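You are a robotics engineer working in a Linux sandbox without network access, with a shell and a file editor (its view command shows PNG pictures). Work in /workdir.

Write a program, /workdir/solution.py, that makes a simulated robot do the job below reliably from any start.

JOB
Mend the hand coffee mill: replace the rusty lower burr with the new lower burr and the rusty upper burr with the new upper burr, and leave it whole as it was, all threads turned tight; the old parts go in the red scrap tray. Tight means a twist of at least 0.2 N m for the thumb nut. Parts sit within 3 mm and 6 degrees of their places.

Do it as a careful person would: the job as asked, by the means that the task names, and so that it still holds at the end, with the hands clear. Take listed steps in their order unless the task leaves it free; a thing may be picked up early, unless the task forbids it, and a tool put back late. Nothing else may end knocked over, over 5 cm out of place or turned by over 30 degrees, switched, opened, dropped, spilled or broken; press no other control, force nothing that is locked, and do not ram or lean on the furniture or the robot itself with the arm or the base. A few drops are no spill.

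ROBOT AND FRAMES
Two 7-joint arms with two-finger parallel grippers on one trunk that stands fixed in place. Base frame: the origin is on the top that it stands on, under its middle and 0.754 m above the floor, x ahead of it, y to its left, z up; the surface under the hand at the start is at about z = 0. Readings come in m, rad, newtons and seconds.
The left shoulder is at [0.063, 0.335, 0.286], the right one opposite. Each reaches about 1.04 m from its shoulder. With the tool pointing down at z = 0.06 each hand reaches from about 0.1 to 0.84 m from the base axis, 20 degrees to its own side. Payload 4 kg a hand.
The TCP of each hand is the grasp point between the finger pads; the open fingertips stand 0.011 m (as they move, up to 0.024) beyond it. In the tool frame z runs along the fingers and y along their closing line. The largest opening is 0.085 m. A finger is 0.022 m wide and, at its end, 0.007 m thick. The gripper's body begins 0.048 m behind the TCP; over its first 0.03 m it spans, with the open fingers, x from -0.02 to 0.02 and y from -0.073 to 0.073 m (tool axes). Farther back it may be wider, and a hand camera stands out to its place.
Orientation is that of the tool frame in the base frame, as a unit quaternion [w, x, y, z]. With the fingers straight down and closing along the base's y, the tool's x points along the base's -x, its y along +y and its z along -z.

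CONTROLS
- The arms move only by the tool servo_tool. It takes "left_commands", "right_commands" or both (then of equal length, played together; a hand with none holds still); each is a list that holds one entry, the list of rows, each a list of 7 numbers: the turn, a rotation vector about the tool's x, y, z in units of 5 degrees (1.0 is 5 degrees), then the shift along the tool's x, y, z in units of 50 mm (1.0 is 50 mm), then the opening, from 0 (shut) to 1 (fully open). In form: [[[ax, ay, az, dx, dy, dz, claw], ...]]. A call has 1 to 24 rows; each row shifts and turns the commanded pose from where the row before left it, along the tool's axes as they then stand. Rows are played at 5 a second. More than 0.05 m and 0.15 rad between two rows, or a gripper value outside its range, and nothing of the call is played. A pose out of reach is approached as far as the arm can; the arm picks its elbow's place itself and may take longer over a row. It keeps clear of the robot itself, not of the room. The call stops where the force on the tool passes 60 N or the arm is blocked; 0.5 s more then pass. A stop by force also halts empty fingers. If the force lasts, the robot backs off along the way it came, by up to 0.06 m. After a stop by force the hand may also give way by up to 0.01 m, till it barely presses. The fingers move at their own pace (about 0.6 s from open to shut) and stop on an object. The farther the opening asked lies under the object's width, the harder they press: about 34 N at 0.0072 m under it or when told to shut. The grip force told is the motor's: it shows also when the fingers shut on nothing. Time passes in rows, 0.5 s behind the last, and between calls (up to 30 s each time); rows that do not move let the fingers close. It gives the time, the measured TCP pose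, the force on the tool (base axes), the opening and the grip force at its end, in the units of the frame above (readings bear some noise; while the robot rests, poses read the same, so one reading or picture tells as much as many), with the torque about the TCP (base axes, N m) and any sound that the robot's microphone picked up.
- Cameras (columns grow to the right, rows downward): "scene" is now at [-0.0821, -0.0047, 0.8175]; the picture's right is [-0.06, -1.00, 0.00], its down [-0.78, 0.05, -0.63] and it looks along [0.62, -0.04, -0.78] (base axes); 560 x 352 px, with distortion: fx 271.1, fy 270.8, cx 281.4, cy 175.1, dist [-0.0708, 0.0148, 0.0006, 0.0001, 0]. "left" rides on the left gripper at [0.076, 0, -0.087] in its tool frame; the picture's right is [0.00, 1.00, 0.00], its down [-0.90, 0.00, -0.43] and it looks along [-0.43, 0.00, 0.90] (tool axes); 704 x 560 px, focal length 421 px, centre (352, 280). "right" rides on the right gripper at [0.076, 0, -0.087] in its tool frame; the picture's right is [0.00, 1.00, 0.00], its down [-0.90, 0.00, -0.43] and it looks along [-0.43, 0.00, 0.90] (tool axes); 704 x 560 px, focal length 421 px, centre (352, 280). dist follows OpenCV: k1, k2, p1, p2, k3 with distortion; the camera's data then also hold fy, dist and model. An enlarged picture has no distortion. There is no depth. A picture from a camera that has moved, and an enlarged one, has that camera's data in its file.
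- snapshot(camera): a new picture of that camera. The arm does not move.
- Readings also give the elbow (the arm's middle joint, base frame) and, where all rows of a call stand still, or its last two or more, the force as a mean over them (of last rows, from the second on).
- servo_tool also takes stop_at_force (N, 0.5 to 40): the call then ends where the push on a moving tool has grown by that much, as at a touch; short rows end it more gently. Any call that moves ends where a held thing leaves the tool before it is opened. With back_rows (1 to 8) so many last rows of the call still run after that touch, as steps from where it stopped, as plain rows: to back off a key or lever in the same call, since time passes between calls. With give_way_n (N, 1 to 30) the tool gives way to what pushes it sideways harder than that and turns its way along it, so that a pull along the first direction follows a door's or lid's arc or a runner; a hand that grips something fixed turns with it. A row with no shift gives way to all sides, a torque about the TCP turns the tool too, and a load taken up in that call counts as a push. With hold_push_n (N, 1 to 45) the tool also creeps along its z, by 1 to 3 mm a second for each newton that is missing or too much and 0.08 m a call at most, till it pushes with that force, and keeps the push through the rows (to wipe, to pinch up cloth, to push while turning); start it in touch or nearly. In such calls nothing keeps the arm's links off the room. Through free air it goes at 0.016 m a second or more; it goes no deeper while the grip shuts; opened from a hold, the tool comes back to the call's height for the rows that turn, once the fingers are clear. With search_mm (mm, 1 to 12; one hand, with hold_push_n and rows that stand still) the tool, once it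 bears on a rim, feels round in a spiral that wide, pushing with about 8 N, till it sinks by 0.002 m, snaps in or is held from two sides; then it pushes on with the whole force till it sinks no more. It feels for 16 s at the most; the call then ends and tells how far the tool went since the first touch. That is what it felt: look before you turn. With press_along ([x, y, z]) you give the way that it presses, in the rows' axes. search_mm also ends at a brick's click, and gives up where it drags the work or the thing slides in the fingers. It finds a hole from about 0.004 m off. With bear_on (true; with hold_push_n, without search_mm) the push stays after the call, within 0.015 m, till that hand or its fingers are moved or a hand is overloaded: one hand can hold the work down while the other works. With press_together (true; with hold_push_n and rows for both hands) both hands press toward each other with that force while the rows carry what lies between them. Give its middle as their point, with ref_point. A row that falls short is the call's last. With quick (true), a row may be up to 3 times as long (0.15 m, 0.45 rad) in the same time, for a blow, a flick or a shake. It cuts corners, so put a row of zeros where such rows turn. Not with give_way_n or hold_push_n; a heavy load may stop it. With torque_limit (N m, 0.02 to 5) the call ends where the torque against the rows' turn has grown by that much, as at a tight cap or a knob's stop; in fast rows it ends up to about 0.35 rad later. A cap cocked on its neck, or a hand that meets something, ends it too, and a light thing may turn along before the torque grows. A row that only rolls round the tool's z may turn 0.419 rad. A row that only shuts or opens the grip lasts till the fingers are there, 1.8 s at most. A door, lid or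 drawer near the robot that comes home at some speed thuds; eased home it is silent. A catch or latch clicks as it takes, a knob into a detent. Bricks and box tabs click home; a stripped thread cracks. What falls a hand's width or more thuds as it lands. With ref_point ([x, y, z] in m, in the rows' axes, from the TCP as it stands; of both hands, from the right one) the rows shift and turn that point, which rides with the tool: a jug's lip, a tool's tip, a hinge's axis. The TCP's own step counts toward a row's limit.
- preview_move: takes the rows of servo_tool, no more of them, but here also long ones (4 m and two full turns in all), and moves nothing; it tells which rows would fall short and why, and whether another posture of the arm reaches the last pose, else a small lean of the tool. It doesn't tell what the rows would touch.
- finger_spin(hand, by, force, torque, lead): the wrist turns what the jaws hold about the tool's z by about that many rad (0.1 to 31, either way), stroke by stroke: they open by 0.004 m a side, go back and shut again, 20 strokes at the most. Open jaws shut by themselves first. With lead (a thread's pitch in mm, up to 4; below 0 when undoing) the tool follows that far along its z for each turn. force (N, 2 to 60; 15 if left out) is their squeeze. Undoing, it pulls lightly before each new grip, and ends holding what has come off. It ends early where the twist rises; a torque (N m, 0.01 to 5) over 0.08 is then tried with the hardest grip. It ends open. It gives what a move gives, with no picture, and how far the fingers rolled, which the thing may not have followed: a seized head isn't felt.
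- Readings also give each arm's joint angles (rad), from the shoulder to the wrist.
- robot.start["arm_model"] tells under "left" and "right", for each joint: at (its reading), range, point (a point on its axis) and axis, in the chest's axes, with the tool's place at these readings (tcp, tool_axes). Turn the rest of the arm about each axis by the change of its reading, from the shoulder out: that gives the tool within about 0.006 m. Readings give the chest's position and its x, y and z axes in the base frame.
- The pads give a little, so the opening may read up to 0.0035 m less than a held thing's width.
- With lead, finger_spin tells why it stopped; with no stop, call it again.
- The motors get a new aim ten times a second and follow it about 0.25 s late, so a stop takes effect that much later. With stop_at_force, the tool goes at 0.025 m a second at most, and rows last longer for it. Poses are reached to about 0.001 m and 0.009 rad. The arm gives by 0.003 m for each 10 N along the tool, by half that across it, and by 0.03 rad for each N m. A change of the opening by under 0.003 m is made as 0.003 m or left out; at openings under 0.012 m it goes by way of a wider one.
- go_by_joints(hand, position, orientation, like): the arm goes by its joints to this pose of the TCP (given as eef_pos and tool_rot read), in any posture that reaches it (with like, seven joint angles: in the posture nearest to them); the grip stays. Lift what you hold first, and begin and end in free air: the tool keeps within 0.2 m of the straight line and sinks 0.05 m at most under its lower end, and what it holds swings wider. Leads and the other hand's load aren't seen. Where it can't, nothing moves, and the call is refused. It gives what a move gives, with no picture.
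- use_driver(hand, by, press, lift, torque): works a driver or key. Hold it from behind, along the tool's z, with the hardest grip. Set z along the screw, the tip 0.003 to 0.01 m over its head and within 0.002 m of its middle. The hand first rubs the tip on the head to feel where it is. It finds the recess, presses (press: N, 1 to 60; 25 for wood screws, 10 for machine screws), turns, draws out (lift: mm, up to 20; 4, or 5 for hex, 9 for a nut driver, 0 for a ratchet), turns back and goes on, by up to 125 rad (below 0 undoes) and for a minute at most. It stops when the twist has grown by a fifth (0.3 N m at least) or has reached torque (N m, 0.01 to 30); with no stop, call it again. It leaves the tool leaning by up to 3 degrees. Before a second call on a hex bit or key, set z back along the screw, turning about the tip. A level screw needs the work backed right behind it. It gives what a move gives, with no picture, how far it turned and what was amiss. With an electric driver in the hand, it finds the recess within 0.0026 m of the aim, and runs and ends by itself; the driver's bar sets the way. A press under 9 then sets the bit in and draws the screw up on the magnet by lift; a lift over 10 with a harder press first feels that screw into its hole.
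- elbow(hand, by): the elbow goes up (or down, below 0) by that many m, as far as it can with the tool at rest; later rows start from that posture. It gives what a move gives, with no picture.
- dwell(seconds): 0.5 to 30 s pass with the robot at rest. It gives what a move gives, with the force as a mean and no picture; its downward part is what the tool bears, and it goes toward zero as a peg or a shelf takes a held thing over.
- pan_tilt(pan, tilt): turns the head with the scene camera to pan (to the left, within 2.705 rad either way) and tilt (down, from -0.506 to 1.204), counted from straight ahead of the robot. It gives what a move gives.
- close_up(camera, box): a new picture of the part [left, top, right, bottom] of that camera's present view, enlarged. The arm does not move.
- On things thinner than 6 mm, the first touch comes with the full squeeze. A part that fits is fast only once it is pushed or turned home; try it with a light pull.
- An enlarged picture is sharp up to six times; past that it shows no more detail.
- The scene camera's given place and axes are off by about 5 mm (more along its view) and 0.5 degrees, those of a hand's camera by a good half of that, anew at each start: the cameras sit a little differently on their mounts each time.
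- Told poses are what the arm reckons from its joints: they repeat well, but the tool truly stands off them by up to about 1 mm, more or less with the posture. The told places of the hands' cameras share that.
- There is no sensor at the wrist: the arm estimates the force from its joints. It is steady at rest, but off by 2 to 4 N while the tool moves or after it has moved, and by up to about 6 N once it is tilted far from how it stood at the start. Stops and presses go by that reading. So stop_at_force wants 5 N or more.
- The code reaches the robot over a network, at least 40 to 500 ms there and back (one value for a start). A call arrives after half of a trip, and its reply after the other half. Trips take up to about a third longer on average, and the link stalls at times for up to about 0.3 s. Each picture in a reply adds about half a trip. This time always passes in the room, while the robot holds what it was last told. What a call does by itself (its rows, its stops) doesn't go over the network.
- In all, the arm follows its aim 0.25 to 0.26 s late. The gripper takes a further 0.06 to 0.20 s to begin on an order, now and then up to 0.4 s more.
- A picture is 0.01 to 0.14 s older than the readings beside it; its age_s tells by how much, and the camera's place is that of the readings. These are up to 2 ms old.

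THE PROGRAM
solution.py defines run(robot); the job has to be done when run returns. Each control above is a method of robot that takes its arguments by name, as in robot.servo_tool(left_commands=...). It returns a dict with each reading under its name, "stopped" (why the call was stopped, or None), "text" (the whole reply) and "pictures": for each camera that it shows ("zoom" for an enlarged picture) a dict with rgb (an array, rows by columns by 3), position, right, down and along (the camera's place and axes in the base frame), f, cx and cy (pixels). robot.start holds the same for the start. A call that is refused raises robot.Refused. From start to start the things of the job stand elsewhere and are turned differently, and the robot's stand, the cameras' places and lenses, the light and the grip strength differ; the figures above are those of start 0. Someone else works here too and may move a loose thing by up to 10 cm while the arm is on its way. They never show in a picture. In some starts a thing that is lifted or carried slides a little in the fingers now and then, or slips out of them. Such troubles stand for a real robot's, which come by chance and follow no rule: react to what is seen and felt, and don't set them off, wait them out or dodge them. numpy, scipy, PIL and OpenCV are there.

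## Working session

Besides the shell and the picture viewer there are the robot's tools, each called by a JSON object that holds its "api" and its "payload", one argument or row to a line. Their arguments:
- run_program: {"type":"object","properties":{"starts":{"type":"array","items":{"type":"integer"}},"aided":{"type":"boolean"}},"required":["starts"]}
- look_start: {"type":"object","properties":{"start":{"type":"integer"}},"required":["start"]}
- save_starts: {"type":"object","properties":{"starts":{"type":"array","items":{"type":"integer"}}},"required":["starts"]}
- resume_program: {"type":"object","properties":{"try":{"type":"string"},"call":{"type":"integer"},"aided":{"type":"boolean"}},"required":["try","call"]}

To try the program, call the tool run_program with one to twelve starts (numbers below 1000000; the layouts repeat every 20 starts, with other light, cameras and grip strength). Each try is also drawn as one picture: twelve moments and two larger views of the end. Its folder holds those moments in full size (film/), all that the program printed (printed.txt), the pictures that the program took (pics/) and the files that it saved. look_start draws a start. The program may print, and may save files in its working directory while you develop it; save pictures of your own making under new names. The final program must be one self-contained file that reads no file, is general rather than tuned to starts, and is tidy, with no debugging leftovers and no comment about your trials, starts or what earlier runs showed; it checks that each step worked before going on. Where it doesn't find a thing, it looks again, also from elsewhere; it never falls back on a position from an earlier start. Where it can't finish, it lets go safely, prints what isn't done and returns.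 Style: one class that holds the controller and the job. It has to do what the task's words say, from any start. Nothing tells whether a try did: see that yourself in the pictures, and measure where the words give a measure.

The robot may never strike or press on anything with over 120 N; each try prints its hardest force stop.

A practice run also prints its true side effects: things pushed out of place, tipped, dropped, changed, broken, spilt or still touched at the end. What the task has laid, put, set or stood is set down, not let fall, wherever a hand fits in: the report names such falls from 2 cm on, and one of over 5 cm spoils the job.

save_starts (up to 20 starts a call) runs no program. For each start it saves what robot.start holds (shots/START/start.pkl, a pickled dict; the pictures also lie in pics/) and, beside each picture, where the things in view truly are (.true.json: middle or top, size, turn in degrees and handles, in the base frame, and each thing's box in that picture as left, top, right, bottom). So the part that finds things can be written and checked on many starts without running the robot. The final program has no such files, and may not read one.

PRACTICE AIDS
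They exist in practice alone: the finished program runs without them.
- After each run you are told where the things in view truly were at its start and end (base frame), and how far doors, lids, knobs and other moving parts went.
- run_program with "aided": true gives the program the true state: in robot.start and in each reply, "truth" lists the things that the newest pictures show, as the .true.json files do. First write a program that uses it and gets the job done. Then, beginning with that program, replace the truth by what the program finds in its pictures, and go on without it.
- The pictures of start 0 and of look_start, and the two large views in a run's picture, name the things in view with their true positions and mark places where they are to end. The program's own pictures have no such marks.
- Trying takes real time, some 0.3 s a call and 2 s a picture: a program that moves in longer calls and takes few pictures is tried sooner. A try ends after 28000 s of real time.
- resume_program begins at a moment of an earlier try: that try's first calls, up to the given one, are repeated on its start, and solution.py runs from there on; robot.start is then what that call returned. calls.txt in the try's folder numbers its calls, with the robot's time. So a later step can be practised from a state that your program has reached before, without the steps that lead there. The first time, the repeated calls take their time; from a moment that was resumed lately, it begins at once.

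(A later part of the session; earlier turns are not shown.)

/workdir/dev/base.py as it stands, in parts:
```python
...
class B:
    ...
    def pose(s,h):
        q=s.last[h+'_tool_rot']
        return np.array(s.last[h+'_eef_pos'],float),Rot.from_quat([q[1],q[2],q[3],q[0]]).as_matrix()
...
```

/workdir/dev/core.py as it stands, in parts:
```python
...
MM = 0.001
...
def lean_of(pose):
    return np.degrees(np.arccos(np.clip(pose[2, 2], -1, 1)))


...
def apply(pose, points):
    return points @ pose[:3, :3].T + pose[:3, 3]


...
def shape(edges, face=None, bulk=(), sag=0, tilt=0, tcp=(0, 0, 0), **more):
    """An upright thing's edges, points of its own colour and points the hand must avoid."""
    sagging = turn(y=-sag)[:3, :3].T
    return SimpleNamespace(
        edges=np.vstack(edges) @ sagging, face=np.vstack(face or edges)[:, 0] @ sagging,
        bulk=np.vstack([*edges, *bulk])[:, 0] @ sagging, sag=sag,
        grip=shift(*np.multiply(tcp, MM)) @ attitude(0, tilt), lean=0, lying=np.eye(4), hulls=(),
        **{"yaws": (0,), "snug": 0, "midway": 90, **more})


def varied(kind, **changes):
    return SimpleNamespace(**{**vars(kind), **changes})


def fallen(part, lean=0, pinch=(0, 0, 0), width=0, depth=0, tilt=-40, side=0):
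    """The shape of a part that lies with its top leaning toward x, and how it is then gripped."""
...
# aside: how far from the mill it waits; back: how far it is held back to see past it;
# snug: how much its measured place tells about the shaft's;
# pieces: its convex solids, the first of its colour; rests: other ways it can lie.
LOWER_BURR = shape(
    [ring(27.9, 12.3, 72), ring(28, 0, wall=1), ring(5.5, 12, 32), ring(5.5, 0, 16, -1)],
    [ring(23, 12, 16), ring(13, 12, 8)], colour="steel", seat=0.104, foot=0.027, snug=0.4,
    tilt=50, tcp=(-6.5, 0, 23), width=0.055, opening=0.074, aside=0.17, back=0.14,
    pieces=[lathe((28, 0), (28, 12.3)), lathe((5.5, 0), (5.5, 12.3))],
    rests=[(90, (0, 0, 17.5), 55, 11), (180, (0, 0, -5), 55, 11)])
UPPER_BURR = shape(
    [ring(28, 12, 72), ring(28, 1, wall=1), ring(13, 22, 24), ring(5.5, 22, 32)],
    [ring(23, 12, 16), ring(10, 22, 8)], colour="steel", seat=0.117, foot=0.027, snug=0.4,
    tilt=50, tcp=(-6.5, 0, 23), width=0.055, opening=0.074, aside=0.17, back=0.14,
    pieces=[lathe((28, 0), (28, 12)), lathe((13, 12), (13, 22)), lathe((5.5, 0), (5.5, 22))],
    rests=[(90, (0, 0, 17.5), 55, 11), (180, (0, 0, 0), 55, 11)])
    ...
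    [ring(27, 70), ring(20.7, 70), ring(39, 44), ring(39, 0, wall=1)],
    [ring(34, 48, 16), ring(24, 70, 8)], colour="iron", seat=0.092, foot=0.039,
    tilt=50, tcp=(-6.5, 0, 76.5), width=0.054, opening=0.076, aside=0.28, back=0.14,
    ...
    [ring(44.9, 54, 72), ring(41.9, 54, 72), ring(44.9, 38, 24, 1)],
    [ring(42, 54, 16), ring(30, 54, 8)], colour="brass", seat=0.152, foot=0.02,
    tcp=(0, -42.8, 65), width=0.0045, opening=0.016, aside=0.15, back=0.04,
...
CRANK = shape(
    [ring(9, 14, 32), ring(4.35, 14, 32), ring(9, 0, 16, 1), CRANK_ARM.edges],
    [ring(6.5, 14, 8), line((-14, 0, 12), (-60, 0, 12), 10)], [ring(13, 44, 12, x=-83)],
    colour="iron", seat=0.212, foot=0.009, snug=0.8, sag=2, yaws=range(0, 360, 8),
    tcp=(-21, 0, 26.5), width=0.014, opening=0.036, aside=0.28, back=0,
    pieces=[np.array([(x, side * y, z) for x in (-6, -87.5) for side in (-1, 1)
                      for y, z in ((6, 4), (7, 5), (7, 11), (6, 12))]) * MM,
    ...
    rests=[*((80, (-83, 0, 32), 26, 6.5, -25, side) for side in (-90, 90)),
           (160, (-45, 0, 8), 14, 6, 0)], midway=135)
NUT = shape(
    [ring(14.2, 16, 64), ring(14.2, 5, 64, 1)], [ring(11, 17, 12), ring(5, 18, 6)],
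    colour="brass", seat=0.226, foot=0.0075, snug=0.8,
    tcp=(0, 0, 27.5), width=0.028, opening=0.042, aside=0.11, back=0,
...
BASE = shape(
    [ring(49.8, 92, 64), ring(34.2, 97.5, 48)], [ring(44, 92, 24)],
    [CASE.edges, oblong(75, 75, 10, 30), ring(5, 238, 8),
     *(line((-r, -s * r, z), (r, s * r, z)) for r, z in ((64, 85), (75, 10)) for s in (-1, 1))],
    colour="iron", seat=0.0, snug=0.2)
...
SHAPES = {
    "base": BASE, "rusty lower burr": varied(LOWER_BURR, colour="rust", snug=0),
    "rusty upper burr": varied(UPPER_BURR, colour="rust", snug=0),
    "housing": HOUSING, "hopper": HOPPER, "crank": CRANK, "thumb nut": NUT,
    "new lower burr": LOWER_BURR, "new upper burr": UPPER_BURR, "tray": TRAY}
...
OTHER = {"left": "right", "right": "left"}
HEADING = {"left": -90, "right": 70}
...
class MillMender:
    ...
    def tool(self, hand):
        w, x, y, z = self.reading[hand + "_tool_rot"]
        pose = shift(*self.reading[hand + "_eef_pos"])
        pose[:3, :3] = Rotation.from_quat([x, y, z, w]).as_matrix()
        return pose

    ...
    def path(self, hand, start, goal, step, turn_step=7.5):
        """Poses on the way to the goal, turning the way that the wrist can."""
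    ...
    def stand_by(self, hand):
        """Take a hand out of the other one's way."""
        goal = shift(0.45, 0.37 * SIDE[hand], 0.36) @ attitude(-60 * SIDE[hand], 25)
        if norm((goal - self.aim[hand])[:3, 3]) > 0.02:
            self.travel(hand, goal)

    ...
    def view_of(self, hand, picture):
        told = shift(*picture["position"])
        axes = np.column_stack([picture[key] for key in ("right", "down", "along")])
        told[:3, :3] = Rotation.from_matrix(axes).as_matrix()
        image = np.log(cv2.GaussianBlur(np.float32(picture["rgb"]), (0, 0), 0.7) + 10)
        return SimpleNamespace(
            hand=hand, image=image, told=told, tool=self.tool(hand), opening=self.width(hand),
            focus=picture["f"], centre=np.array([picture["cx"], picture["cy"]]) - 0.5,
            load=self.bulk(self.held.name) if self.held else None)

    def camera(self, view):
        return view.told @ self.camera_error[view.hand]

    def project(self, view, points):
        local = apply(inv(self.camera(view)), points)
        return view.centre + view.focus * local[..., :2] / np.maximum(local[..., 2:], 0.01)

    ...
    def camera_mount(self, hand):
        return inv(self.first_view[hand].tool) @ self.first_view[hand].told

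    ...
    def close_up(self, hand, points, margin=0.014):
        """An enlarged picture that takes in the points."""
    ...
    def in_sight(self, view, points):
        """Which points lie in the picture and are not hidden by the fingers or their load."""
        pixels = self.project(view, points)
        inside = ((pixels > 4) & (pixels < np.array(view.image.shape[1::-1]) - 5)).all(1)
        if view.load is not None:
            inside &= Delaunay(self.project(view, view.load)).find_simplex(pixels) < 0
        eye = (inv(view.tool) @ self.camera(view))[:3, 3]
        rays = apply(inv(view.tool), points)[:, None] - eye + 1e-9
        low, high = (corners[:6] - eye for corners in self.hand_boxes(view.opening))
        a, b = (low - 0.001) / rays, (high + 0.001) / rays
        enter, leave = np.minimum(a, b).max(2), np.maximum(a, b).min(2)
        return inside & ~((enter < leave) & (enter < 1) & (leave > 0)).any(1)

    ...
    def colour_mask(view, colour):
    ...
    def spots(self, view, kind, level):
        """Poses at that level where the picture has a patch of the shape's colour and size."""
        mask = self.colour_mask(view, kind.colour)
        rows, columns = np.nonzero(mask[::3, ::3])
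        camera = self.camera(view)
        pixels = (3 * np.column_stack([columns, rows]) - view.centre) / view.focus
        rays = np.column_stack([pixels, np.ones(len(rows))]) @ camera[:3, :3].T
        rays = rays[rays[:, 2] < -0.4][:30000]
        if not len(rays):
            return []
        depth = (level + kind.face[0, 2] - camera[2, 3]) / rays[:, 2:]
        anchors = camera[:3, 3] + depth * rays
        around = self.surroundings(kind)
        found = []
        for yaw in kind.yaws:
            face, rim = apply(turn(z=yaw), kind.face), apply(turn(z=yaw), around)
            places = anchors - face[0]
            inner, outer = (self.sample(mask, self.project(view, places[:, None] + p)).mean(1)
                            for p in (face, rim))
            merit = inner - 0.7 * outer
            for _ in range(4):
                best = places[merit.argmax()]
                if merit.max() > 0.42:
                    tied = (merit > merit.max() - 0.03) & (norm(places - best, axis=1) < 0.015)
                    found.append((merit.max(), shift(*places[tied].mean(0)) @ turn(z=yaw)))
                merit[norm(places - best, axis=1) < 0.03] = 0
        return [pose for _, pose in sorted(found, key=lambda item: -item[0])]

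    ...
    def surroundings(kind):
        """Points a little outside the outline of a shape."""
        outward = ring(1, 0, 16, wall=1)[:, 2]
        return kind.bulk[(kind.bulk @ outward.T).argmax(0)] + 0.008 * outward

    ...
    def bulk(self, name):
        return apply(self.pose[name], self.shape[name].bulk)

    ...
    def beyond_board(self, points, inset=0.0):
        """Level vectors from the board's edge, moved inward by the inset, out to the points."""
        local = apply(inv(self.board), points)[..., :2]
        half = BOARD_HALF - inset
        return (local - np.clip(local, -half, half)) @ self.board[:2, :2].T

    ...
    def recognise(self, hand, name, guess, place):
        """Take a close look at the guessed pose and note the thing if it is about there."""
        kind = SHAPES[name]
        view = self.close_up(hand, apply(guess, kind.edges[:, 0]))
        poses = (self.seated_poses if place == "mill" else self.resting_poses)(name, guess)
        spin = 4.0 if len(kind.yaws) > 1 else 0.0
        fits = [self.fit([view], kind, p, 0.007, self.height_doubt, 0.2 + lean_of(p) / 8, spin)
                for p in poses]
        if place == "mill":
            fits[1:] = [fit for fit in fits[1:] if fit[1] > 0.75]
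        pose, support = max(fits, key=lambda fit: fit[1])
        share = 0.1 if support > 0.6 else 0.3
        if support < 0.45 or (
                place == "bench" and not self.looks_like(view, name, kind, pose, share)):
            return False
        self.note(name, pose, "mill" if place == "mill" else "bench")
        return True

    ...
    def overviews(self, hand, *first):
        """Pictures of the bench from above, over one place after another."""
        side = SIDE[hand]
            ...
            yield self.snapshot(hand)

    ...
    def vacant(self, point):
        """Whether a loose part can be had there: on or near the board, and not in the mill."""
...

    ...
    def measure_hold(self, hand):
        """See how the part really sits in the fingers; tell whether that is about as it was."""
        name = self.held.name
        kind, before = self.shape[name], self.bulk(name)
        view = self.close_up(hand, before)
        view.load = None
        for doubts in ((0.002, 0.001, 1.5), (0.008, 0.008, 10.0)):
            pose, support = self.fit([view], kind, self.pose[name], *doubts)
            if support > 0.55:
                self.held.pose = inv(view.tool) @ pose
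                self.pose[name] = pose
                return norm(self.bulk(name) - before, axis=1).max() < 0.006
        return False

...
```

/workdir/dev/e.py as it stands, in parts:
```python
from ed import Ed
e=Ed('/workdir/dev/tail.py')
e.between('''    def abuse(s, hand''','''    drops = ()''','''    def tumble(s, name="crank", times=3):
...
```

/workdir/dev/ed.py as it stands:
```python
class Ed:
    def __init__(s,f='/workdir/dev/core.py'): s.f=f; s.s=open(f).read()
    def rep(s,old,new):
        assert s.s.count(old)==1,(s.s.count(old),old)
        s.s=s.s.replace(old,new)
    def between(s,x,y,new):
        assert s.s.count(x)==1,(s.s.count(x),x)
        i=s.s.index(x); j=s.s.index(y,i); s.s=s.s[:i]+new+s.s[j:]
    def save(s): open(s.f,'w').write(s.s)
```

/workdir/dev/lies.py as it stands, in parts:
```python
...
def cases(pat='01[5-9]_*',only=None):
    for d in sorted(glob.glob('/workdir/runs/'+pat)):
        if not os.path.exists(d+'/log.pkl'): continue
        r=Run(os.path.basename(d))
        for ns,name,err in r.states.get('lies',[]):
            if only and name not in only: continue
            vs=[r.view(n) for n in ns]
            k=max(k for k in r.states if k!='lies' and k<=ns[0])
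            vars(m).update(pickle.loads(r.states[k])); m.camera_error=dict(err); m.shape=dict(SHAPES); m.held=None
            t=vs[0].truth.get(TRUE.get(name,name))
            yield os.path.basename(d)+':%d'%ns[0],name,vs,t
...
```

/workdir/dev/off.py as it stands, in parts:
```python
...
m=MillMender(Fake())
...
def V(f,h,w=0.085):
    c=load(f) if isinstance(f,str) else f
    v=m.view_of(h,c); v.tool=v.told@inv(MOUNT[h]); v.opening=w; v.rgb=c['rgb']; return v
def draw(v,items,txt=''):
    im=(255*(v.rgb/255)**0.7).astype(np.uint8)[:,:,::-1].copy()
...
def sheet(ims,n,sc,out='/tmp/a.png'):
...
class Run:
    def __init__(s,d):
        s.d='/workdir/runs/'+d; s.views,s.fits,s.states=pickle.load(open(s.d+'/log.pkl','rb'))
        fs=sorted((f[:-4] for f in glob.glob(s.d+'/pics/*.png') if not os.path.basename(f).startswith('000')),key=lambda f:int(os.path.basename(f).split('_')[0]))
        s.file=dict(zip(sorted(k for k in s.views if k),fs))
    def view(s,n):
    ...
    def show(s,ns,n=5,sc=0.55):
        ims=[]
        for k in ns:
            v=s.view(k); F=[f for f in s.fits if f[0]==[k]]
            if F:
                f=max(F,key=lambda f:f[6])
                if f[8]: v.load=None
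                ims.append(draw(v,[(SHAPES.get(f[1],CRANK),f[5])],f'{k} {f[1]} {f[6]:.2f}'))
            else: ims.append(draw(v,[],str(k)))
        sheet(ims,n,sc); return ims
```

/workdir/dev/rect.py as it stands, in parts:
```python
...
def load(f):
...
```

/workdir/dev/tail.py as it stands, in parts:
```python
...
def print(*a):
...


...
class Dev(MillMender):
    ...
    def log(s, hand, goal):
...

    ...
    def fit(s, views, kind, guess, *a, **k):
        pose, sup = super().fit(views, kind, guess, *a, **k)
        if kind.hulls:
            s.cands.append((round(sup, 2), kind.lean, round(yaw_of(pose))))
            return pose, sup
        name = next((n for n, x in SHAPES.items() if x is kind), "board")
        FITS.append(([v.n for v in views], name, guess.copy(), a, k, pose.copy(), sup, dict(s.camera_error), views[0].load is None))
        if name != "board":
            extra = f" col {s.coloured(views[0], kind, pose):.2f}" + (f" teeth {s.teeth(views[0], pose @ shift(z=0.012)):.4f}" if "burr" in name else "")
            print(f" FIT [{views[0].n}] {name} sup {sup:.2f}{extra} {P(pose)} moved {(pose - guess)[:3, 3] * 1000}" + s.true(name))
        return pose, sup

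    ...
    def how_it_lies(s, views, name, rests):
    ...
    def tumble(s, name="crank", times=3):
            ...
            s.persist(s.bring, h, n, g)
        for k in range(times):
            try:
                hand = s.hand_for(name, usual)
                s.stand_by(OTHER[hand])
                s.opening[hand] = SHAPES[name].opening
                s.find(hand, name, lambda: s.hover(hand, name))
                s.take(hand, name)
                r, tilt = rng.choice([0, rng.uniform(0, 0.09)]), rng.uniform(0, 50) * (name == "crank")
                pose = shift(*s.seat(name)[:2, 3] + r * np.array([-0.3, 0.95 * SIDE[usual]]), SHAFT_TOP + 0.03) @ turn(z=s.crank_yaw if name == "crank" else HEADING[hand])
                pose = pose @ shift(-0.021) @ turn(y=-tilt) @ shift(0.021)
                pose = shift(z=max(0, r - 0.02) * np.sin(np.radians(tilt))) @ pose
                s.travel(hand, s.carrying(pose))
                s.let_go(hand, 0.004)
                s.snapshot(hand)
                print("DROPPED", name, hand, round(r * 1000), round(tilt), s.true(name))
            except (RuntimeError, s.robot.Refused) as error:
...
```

```bash
cd /workdir/dev && python3 - <<'X'
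from ed import Ed
e=Ed()
e.rep('''**{"yaws": (0,), "snug": 0, "midway": 90, **more})''','''**{"yaws": (0,), "snug": 0, "midway": 90, "proof": 0.45, "slides": (), **more})''')
e.rep('''# snug: how much its measured place tells about the shaft's;
''','''# slides: how far a grip may be moved along it; snug: how much its place tells of the shaft's;
# proof: the share of its edges that a picture has to bear out;
''')
e.rep('''colour="iron", seat=0.092, foot=0.039,''','''colour="iron", seat=0.092, foot=0.039, proof=0.56,''')
e.rep('''colour="brass", seat=0.152, foot=0.02,''','''colour="brass", seat=0.152, foot=0.02, proof=0.5,''')
e.rep('''opening=0.036, aside=0.28, back=0,
''','''opening=0.036, aside=0.28, back=0, proof=0.58,
''')
e.rep('''(160, (-45, 0, 8), 14, 6, 0)], midway=135)''','''(160, (-45, 0, 8), 14, 6, 0)], midway=135, slides=(-0.02, 0.02))''')
e.rep('''foot=0.0075, snug=0.8,''','''foot=0.0075, snug=0.8, proof=0.58,''')
e.rep('''    "base": BASE, "rusty lower burr": varied(LOWER_BURR, colour="rust", snug=0),
    "rusty upper burr": varied(UPPER_BURR, colour="rust", snug=0),''','''    "base": BASE, "rusty lower burr": varied(LOWER_BURR, colour="rust", snug=0, proof=0.58),
    "rusty upper burr": varied(UPPER_BURR, colour="rust", snug=0, proof=0.58),''')
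e.rep('''        if support < 0.45 or (''','''        if support < kind.proof or (''')
e.rep('''load=self.bulk(self.held.name) if self.held else None)''','''cover=self.bulk(self.held.name) if self.held else None)''')
e.rep('''are not hidden by the fingers or their load."""''','''are not hidden by the fingers or its cover."""''')
e.rep('''        if view.load is not None:
            inside &= Delaunay(self.project(view, view.load)).find_simplex(pixels) < 0''','''        if view.cover is not None:
            inside &= Delaunay(self.project(view, view.cover)).find_simplex(pixels) < 0''')
e.rep('''        view.load = None''','''        view.cover = None''')
e.rep('''        mask = self.colour_mask(view, kind.colour)
        rows, columns''','''        mask = self.colour_mask(view, kind.colour)
        if view.cover is not None:
            cv2.fillConvexPoly(mask, cv2.convexHull(np.int32(self.project(view, view.cover))), 0)
        rows, columns''')
e.save()
e=Ed('/workdir/dev/tail.py'); e.rep('views[0].load is None','views[0].cover is None'); e.rep('rng.uniform(0, 50)','rng.uniform(0, 18)'); e.save()
e=Ed('/workdir/dev/off.py'); e.rep("v.rgb=c['rgb']\n        f=","v.rgb=c['rgb']; v.cover=vars(v).get('load',v.cover)\n        f="); e.rep('v.load=None','v.cover=None'); e.save()
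X
cat > t4.py <<'X'
from off import *
import collections
S=collections.defaultdict(list)
for d in sorted(glob.glob('/workdir/runs/02[0-5]_*')):
    if not os.path.exists(d+'/log.pkl'): continue
    views,fits,st=pickle.load(open(d+'/log.pkl','rb'))
    best={}
    for f in fits:
        if f[3] and f[3][0]==0.007:
            k=(f[0][0],f[1]); 
            if f[6]>best.get(k,(0,))[0]: best[k]=(f[6],f[5][2,3]>0.06)
    for (n,name),(s,mill) in best.items(): S[name,mill].append((round(s,2),os.path.basename(d)[1:].replace('_start','s'),n))
for k in sorted(S): print(k,len(S[k]),[x for x in sorted(S[k]) if 0.44<x[0]<0.68][:14])
X
python3 t4.py
```

```text
('base', np.False_) 63 [(0.53, '25s1003', 261), (0.54, '25s1008', 259), (0.55, '24s58', 472), (0.55, '25s1009', 257), (0.56, '23s2', 232), (0.56, '23s58', 213), (0.56, '24s58', 260), (0.56, '25s1011', 284), (0.57, '23s11', 179), (0.57, '23s11', 387), (0.57, '24s10', 216), (0.57, '25s1000', 234), (0.57, '25s1007', 256), (0.58, '25s1004', 264)]
('crank', np.False_) 233 [(0.45, '25s1000', 805), (0.45, '25s1000', 1075), (0.46, '25s1000', 858)]
('crank', np.True_) 129 []
('hopper', np.False_) 73 []
('hopper', np.True_) 643 [(0.51, '20s4', 27), (0.66, '25s1000', 317)]
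('housing', np.False_) 51 []
('housing', np.True_) 112 []
('new lower burr', np.False_) 93 [(0.56, '22s2', 59), (0.56, '23s11', 53), (0.57, '20s2', 52), (0.57, '22s11', 53), (0.57, '25s1004', 53), (0.58, '22s0', 53), (0.58, '23s2', 59), (0.58, '24s10', 58), (0.58, '25s1002', 53), (0.59, '20s0', 46), (0.59, '22s10', 56), (0.59, '22s5', 53), (0.59, '23s0', 53), (0.59, '23s10', 56)]
('new lower burr', np.True_) 12 []
('new upper burr', np.False_) 68 [(0.57, '23s12', 55), (0.58, '22s12', 55), (0.58, '24s12', 55), (0.59, '23s1', 55), (0.6, '22s1', 55), (0.62, '22s9', 55), (0.63, '23s9', 55), (0.63, '24s9', 55), (0.65, '25s1009', 55)]
('new upper burr', np.True_) 12 []
('rusty lower burr', np.False_) 12 []
('rusty lower burr', np.True_) 12 []
('rusty upper burr', np.False_) 12 []
('rusty upper burr', np.True_) 13 []
('thumb nut', np.False_) 114 [(0.48, '23s58', 154), (0.48, '24s10', 271), (0.49, '23s58', 152), (0.49, '23s58', 268), (0.51, '24s10', 155), (0.51, '24s10', 159), (0.52, '24s1', 393), (0.58, '24s12', 154), (0.58, '24s12', 286), (0.59, '22s7', 203), (0.59, '24s1', 483), (0.6, '24s12', 152)]
('thumb nut', np.True_) 91 [(0.48, '24s1', 513), (0.48, '24s1', 515)]
('tray', np.False_) 73 [(0.47, '23s0', 526), (0.47, '23s1', 128), (0.49, '24s8', 371), (0.51, '24s1', 127), (0.53, '24s1', 629), (0.6, '24s58', 45), (0.6, '24s8', 430), (0.6, '25s1000', 45), (0.61, '23s14', 47), (0.61, '25s1004', 45), (0.62, '23s58', 45), (0.63, '23s0', 45), (0.63, '23s12', 45), (0.64, '22s0', 45)]
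```

```bash
cd /workdir/dev && python3 - <<'X'
from off import *
ims=[]
for d,n in [('023_start58',154),('024_start10',271),('023_start58',268),('024_start10',155),('024_start1',393),('024_start12',154),('024_start12',286),('022_start7',203),('024_start1',483),('024_start1',513),('020_start4',27),('025_start1000',317)]:
    r=Run(d); ims+=r.show([n]); t=r.views[n]['truth'].get('thumb nut'); print(d,n,t and (t['centre'],t.get('tilt')))
sheet(ims,4,0.5)
X
```

```text
023_start58 154 ([0.434, -0.067, 0.028], 140)
024_start10 271 ([0.467, -0.106, 0.027], 141)
023_start58 268 ([0.434, -0.067, 0.028], 141)
024_start10 155 ([0.468, -0.108, 0.028], 140)
024_start1 393 ([0.468, -0.112, 0.027], 143)
024_start12 154 ([0.435, -0.069, 0.023], 17)
024_start12 286 ([0.435, -0.069, 0.023], 16)
022_start7 203 ([0.46, -0.01, 0.021], 0)
024_start1 483 ([0.468, -0.112, 0.027], 143)
024_start1 513 ([0.565, -0.02, 0.19], 90)Traceback (most recent call last):
  File "<stdin>", line 4, in <module>
  File "/workdir/dev/off.py", line 42, in show
    v=s.view(k); F=[f for f in s.fits if f[0]==[k]]
  File "/workdir/dev/off.py", line 36, in view
    c=load(s.file[n]); v=m.view_of('left',c); vars(v).update(s.views[n]); v.rgb=c['rgb']; v.cover=vars(v).get('load',v.cover)
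           ~~~~~~^^^
KeyError: 27
```

View /tmp/a.png

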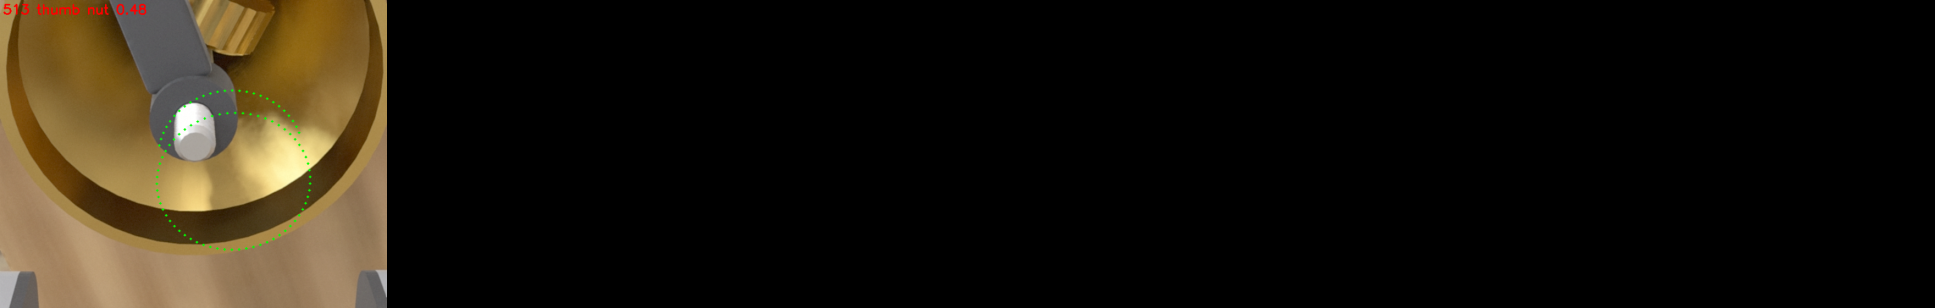

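```bash
cd /workdir/dev && python3 - <<'X'
from ed import Ed
e=Ed()
e.rep('"proof": 0.45, ','')
e.rep('''# proof: the share of its edges that a picture has to bear out;
''','')
e.s=e.s.replace(' proof=0.56,','').replace(' proof=0.5,','').replace(' proof=0.58,','').replace(', proof=0.58)',')')
e.rep('''        if support < kind.proof or (''','''        deceptive = kind is CRANK or (place == "mill" and name not in ("base", "hopper"))
        if support < (0.56 if deceptive else 0.45) or (''')
assert 'proof' not in e.s
e.rep('''        self.stand_by(OTHER[hand])
        for view in self.overviews(hand, (*last[:2], HEADING[hand])):
            spots''','''        self.stand_by(OTHER[hand])
        for view in self.overviews(hand, (*last[:2], HEADING[hand])):
            view.cover = apply(self.pose["base"], BASE_COVER)
            spots''')
e.rep('''                    views.append(self.close_up(hand, spot + room))
''','''                    views.append(varied(self.close_up(hand, spot + room), cover=view.cover))
''')
e.rep('''BOARD = shape(''','''BASE_COVER = MM * np.array([(x * half, y * half, z) for half, z in ((79, 0), (79, 10), (67, 88))
                            for x in (-1, 1) for y in (-1, 1)])
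BOARD = shape(''')
e.rep('''        now = SimpleNamespace(**vars(self.first_view[hand]))
        now.told = self.tool(hand) @ self.camera_mount(hand)
''','''        now = varied(self.first_view[hand], told=self.tool(hand) @ self.camera_mount(hand))
''')
e.rep('''def varied(kind, **changes):
    return SimpleNamespace(**{**vars(kind), **changes})''','''def varied(record, **changes):
    return SimpleNamespace(**{**vars(record), **changes})''')
e.save()
X
cat > t5.py <<'X'
from off import *
import re
rests=[fallen(CRANK,*r) for r in ((),*CRANK.rests)]
ims=[]
for d in sys.argv[1:]:
    r=Run(d); L=r.states['lies']; cl={n for l in L for n in l[0]}
    ov=[n for n in sorted(r.views) if L[0][0][0]-3<=n<L[-1][0][0] and n not in cl and r.views[n]['focus']<450][:10]
    for n in ov:
        v=r.view(n); k=max(k for k in r.states if k!='lies' and k<=n)
        vars(m).update(pickle.loads(r.states[k])); m.held=None
        v.cover=apply(m.pose['base'],BASE_COVER)
        sp=[p[:3,3] for rest in rests for p in m.spots(v,rest,0.006)]
        sp=[s for s in sp if m.vacant(s)]
        im=draw(v,[],f'{d} {n} {len(sp)}')
        for p in m.project(v,np.array(sp).reshape(-1,3)): cv2.circle(im,(int(p[0]),int(p[1])),5,(0,255,0),2)
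        ims.append(im)
sheet(ims,5,0.55)
X
python3 t5.py 026_start1 026_start14
```

```text
(no output)
```

View /tmp/a.png

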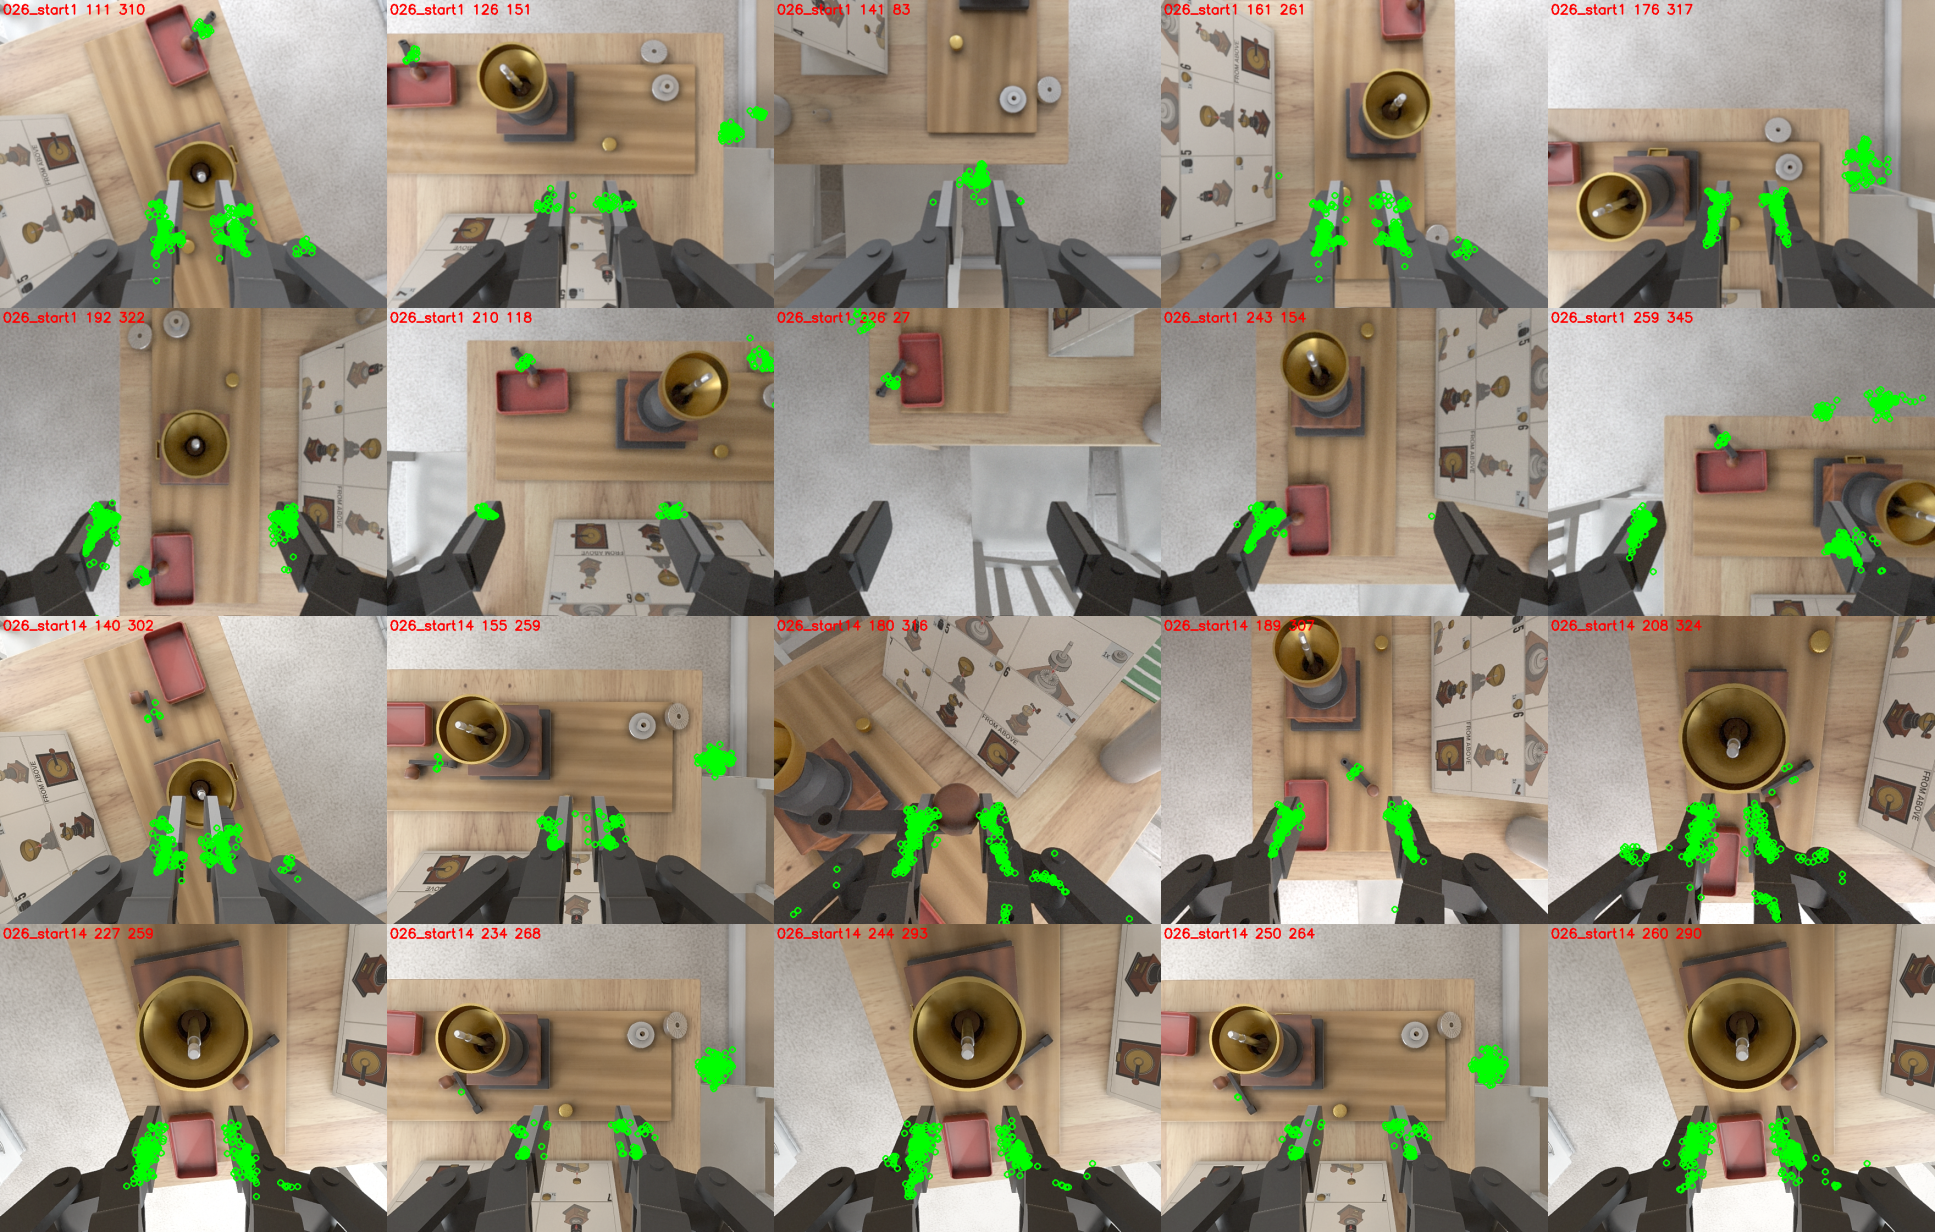

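```bash
cd /workdir/dev && python3 - <<'X'
from ed import Ed
e=Ed()
e.between('''        if view.cover is not None:
            cv2.fillConvexPoly''','''        around = self.surroundings(kind)''','''        camera = self.camera(view)
        pixels = 3 * np.argwhere(mask[::3, ::3])[:30000, ::-1]
        rays = np.insert(pixels - view.centre, 2, view.focus, 1) @ camera[:3, :3].T / view.focus
        depth = (level + kind.face[0, 2] - camera[2, 3]) / np.minimum(rays[:, 2:], -0.01)
        anchors = camera[:3, 3] + depth * rays
        hidden = np.zeros_like(mask)
        hidden[pixels[:, 1], pixels[:, 0]] = ~self.in_sight(view, anchors)
        mask *= 1 - cv2.dilate(hidden, np.ones((7, 7)))
        anchors = anchors[(mask[pixels[:, 1], pixels[:, 0]] > 0) & (rays[:, 2] < -0.4)]
        if not len(anchors):
            return []
''')
e.rep("norm(self.beyond_board(point)) < 0.15 and","norm(self.beyond_board(point)) < 0.085 and")
e.save()
X
time python3 t5.py 026_start1 026_start58
```

```text
real	0m5.840s
user	0m10.974s
sys	0m0.104s
```

View /tmp/a.png

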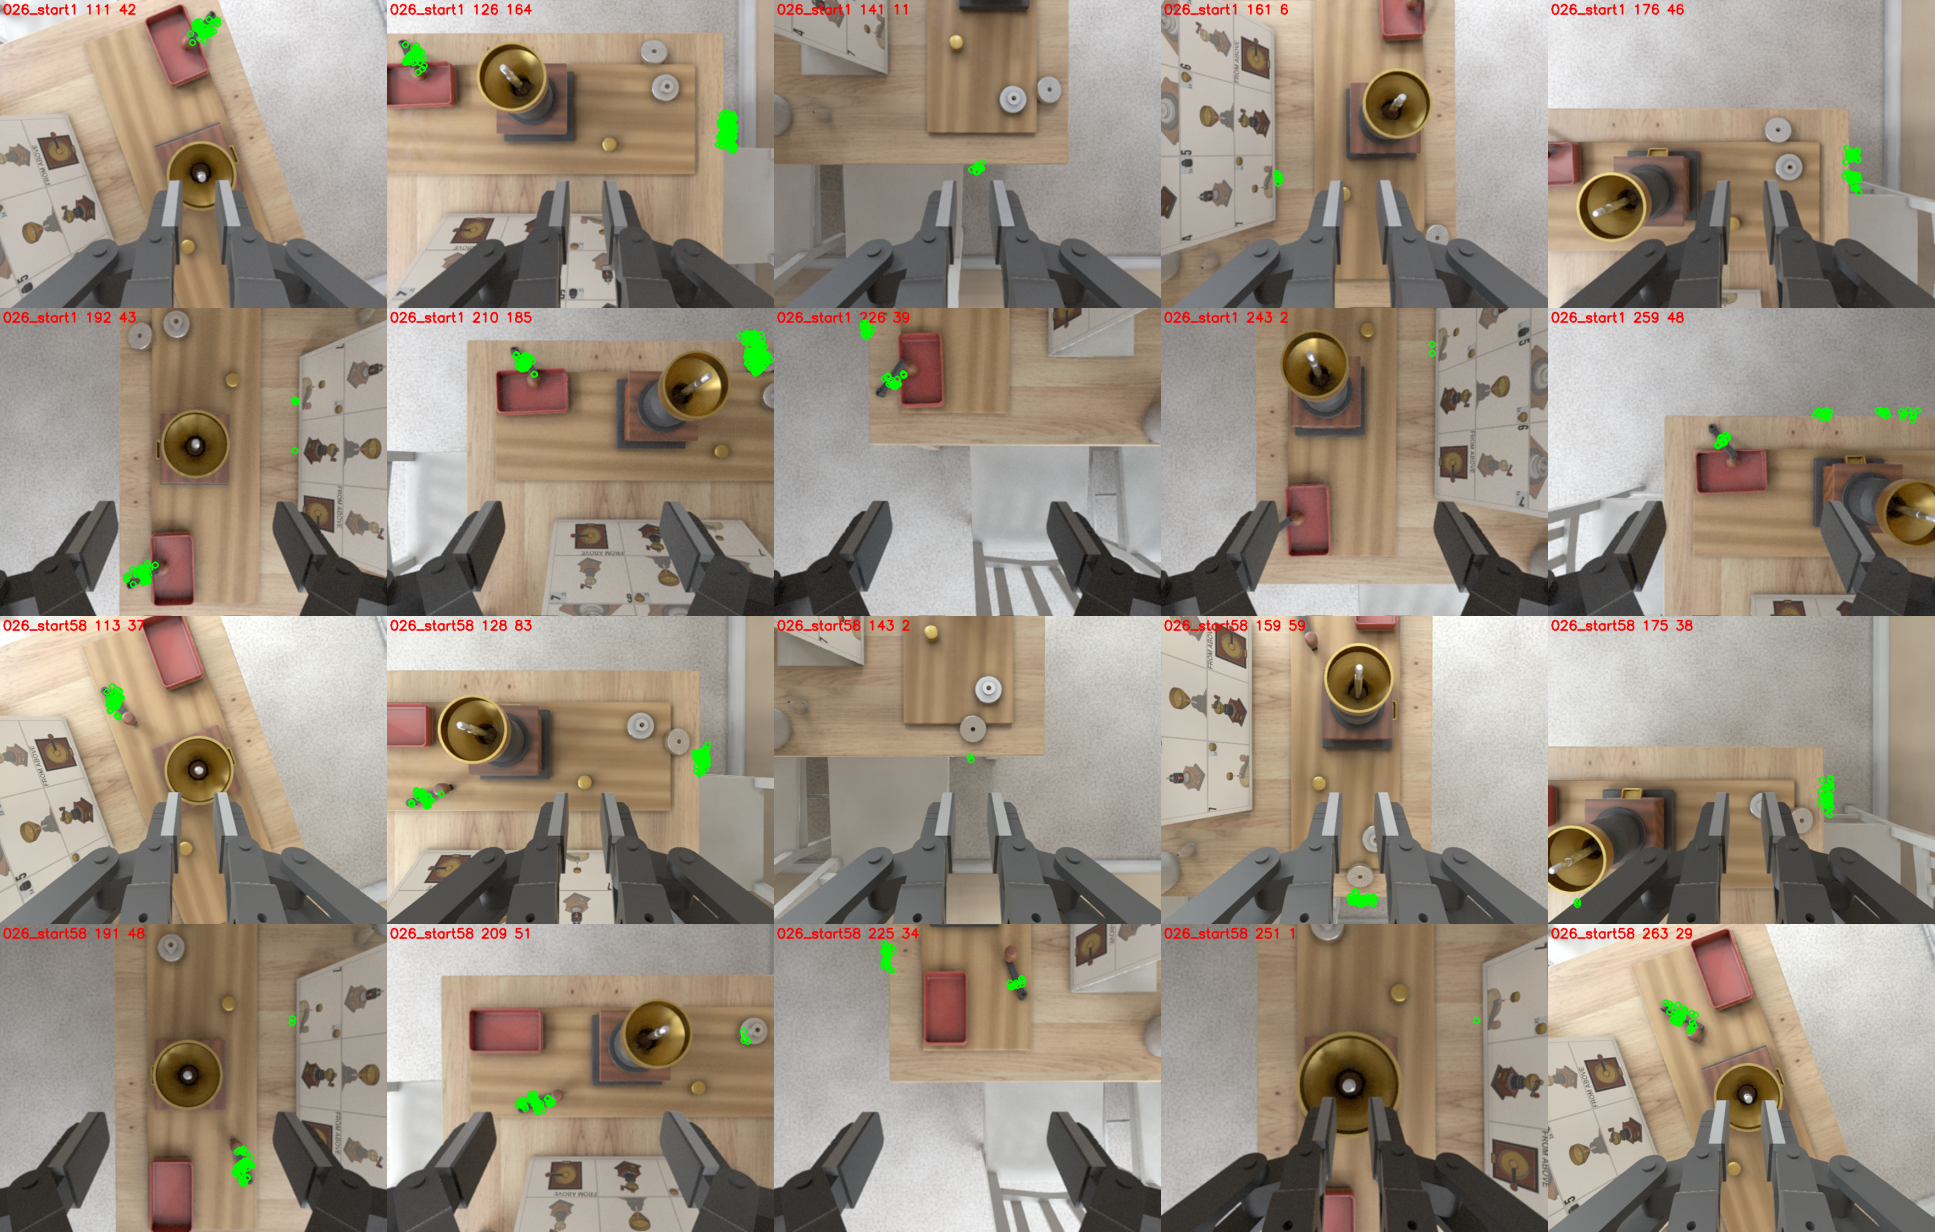

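```bash
cd /workdir/dev && cat > t6.py <<'X'
import os
os.environ['OMP_NUM_THREADS']=os.environ['OPENBLAS_NUM_THREADS']='1'
from lies import *
cv2.setNumThreads(1)
import collections
part,of=int(sys.argv[2]),int(sys.argv[3])
only=sys.argv[4].split(',') if len(sys.argv)>4 else None
cnt=collections.Counter(); i=0; seen=collections.Counter()
for tag,name,vs,t in cases(sys.argv[1],only):
    if not t: continue
    c=np.array(t['centre'])
    for v in vs: v.cover=apply(m.pose['base'],BASE_COVER)
    px=[np.abs(m.project(v,c[None])[0]/(352,280)-1).max() for v in vs]
    present=max(px)<0.5 and c[2]<0.07
    key=(tag.split(':')[0],name,tuple(np.round(c,2)),present); seen[key]+=1
    if seen[key]>(3 if present else 1): continue
    i+=1
    if i%of!=part: continue
    P=SHAPES[name]; rests=[fallen(P,*r) for r in ((),*P.rests)]
    t0=time.time(); ok=m.how_it_lies(vs,name,rests); cnt['time']+=time.time()-t0
    if ok:
        pose=m.pose[name]@m.shape[name].lying; pts=np.vstack(P.pieces); mid=apply(pose,(pts.min(0)+pts.max(0))/2)
        d=(mid-c)*1000; dt=lean_of(pose)-(t.get('tilt') or 0)
        good=norm(d)<6 and abs(dt)<12
        cnt['good' if good else 'wrong']+=1
        if not good: print('WRONG',tag,name,t.get('tilt'),'got',round(lean_of(pose)),d.round())
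    else:
        cnt['miss' if present else 'absent']+=1
        if present: print('MISS',tag,name,t.get('tilt'),c,np.round(px,2))
print(dict(cnt))
X
(python3 t6.py '02[0-6]_*' 0 2 > /tmp/o0 2>&1 & python3 t6.py '02[0-6]_*' 1 2 > /tmp/o1 2>&1; wait; sort /tmp/o0 /tmp/o1)
```

```text
                         ~~~~~^^^^^^^^^^^^^^^^^^
                         ~~~~~^^^^^^^^^^^^^^^^^^
           ~~~~~~^^^
           ~~~~~~^^^
        ~~~~~~^^^
        ~~~~~~^^^
    c=load(s.file[n]); v=m.view_of('left',c); vars(v).update(s.views[n]); v.rgb=c['rgb']; v.cover=vars(v).get('load',v.cover)
    c=load(s.file[n]); v=m.view_of('left',c); vars(v).update(s.views[n]); v.rgb=c['rgb']; v.cover=vars(v).get('load',v.cover)
    for tag,name,vs,t in cases(sys.argv[1],only):
    for tag,name,vs,t in cases(sys.argv[1],only):
    vs=[r.view(n) for n in ns]
    vs=[r.view(n) for n in ns]
  File "/workdir/dev/lies.py", line 9, in cases
  File "/workdir/dev/lies.py", line 9, in cases
  File "/workdir/dev/off.py", line 36, in view
  File "/workdir/dev/off.py", line 36, in view
  File "/workdir/dev/t6.py", line 9, in <module>
  File "/workdir/dev/t6.py", line 9, in <module>
KeyError: 229
KeyError: 229
Traceback (most recent call last):
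Traceback (most recent call last):
```

```bash
cd /workdir/dev && for b in 015 016 017 018 019 020 021 022 023 024 025 026; do echo -n "$b:$(ls ../runs/${b}_*/pics/*.png 2>/dev/null | wc -l) "; done; echo; df -h /workdir | tail -1
sed -i "s/            if only and name not in only: continue/            if (only and name not in only) or any(n not in r.file for n in ns): continue/" lies.py
(python3 t6.py '02[0-6]_*' 0 2 > /tmp/o0 2>&1 & python3 t6.py '02[0-6]_*' 1 2 > /tmp/o1 2>&1; wait; sort /tmp/o0 /tmp/o1)
```

```text
015:0 016:0 017:0 018:0 019:0 020:0 021:0 022:577 023:1155 024:766 025:1386 026:1300 
/dev/vda        252G  4.4G   77G   6% /
MISS 026_start1:233 crank 144 [0.66 0.24 0.02] [0.07 0.06]
MISS 026_start1:238 crank 144 [0.66 0.24 0.02] [0.3  0.27]
MISS 026_start1:250 crank 144 [0.66 0.24 0.02] [0.35 0.32]
MISS 026_start3:137 crank 83 [0.6  0.17 0.04] [0.11 0.17]
MISS 026_start3:180 crank 83 [0.6  0.17 0.04] [0.11 0.16]
MISS 026_start3:208 crank 83 [0.6  0.17 0.04] [0.23 0.26]
MISS 026_start4:481 crank 76 [0.46 0.23 0.03] [0.15 0.15]
MISS 026_start4:485 crank 76 [0.46 0.23 0.03] [0.24 0.29]
MISS 026_start58:170 crank 2 [0.4  0.2  0.03] [0.24 0.17]
MISS 026_start58:379 crank 76 [0.41 0.14 0.03] [0.3  0.34]
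MISS 026_start58:383 crank 76 [0.41 0.14 0.03] [0.04 0.07]
MISS 026_start58:397 crank 76 [0.41 0.14 0.03] [0.28 0.32]
MISS 026_start58:520 crank 2 [0.46 0.21 0.03] [0.24 0.13]
WRONG 023_start58:143 thumb nut 140 got 1 [ 2.  3. -6.]
WRONG 024_start10:147 thumb nut 140 got 6 [ 1. -1. -1.]
WRONG 024_start12:143 thumb nut 17 got 4 [-2. -1.  6.]
WRONG 024_start1:385 thumb nut 143 got 91 [-0.  1. -8.]
{'time': 201.4887363910675, 'good': 64, 'wrong': 3, 'miss': 6, 'absent': 8}
{'time': 211.21030139923096, 'good': 69, 'wrong': 1, 'absent': 5, 'miss': 7}
```

```bash
cd /workdir/dev && python3 - <<'X'
from lies import *
ims=[]
for tag,name,vs,t in cases('026_*'):
    if tag[4:] in ('start1:233','start3:137','start4:481','start58:170','start58:383','start58:520'):
        ims+=[draw(v,[],tag) for v in vs]
sheet(ims,4,0.55)
X
```

```text
(no output)
```

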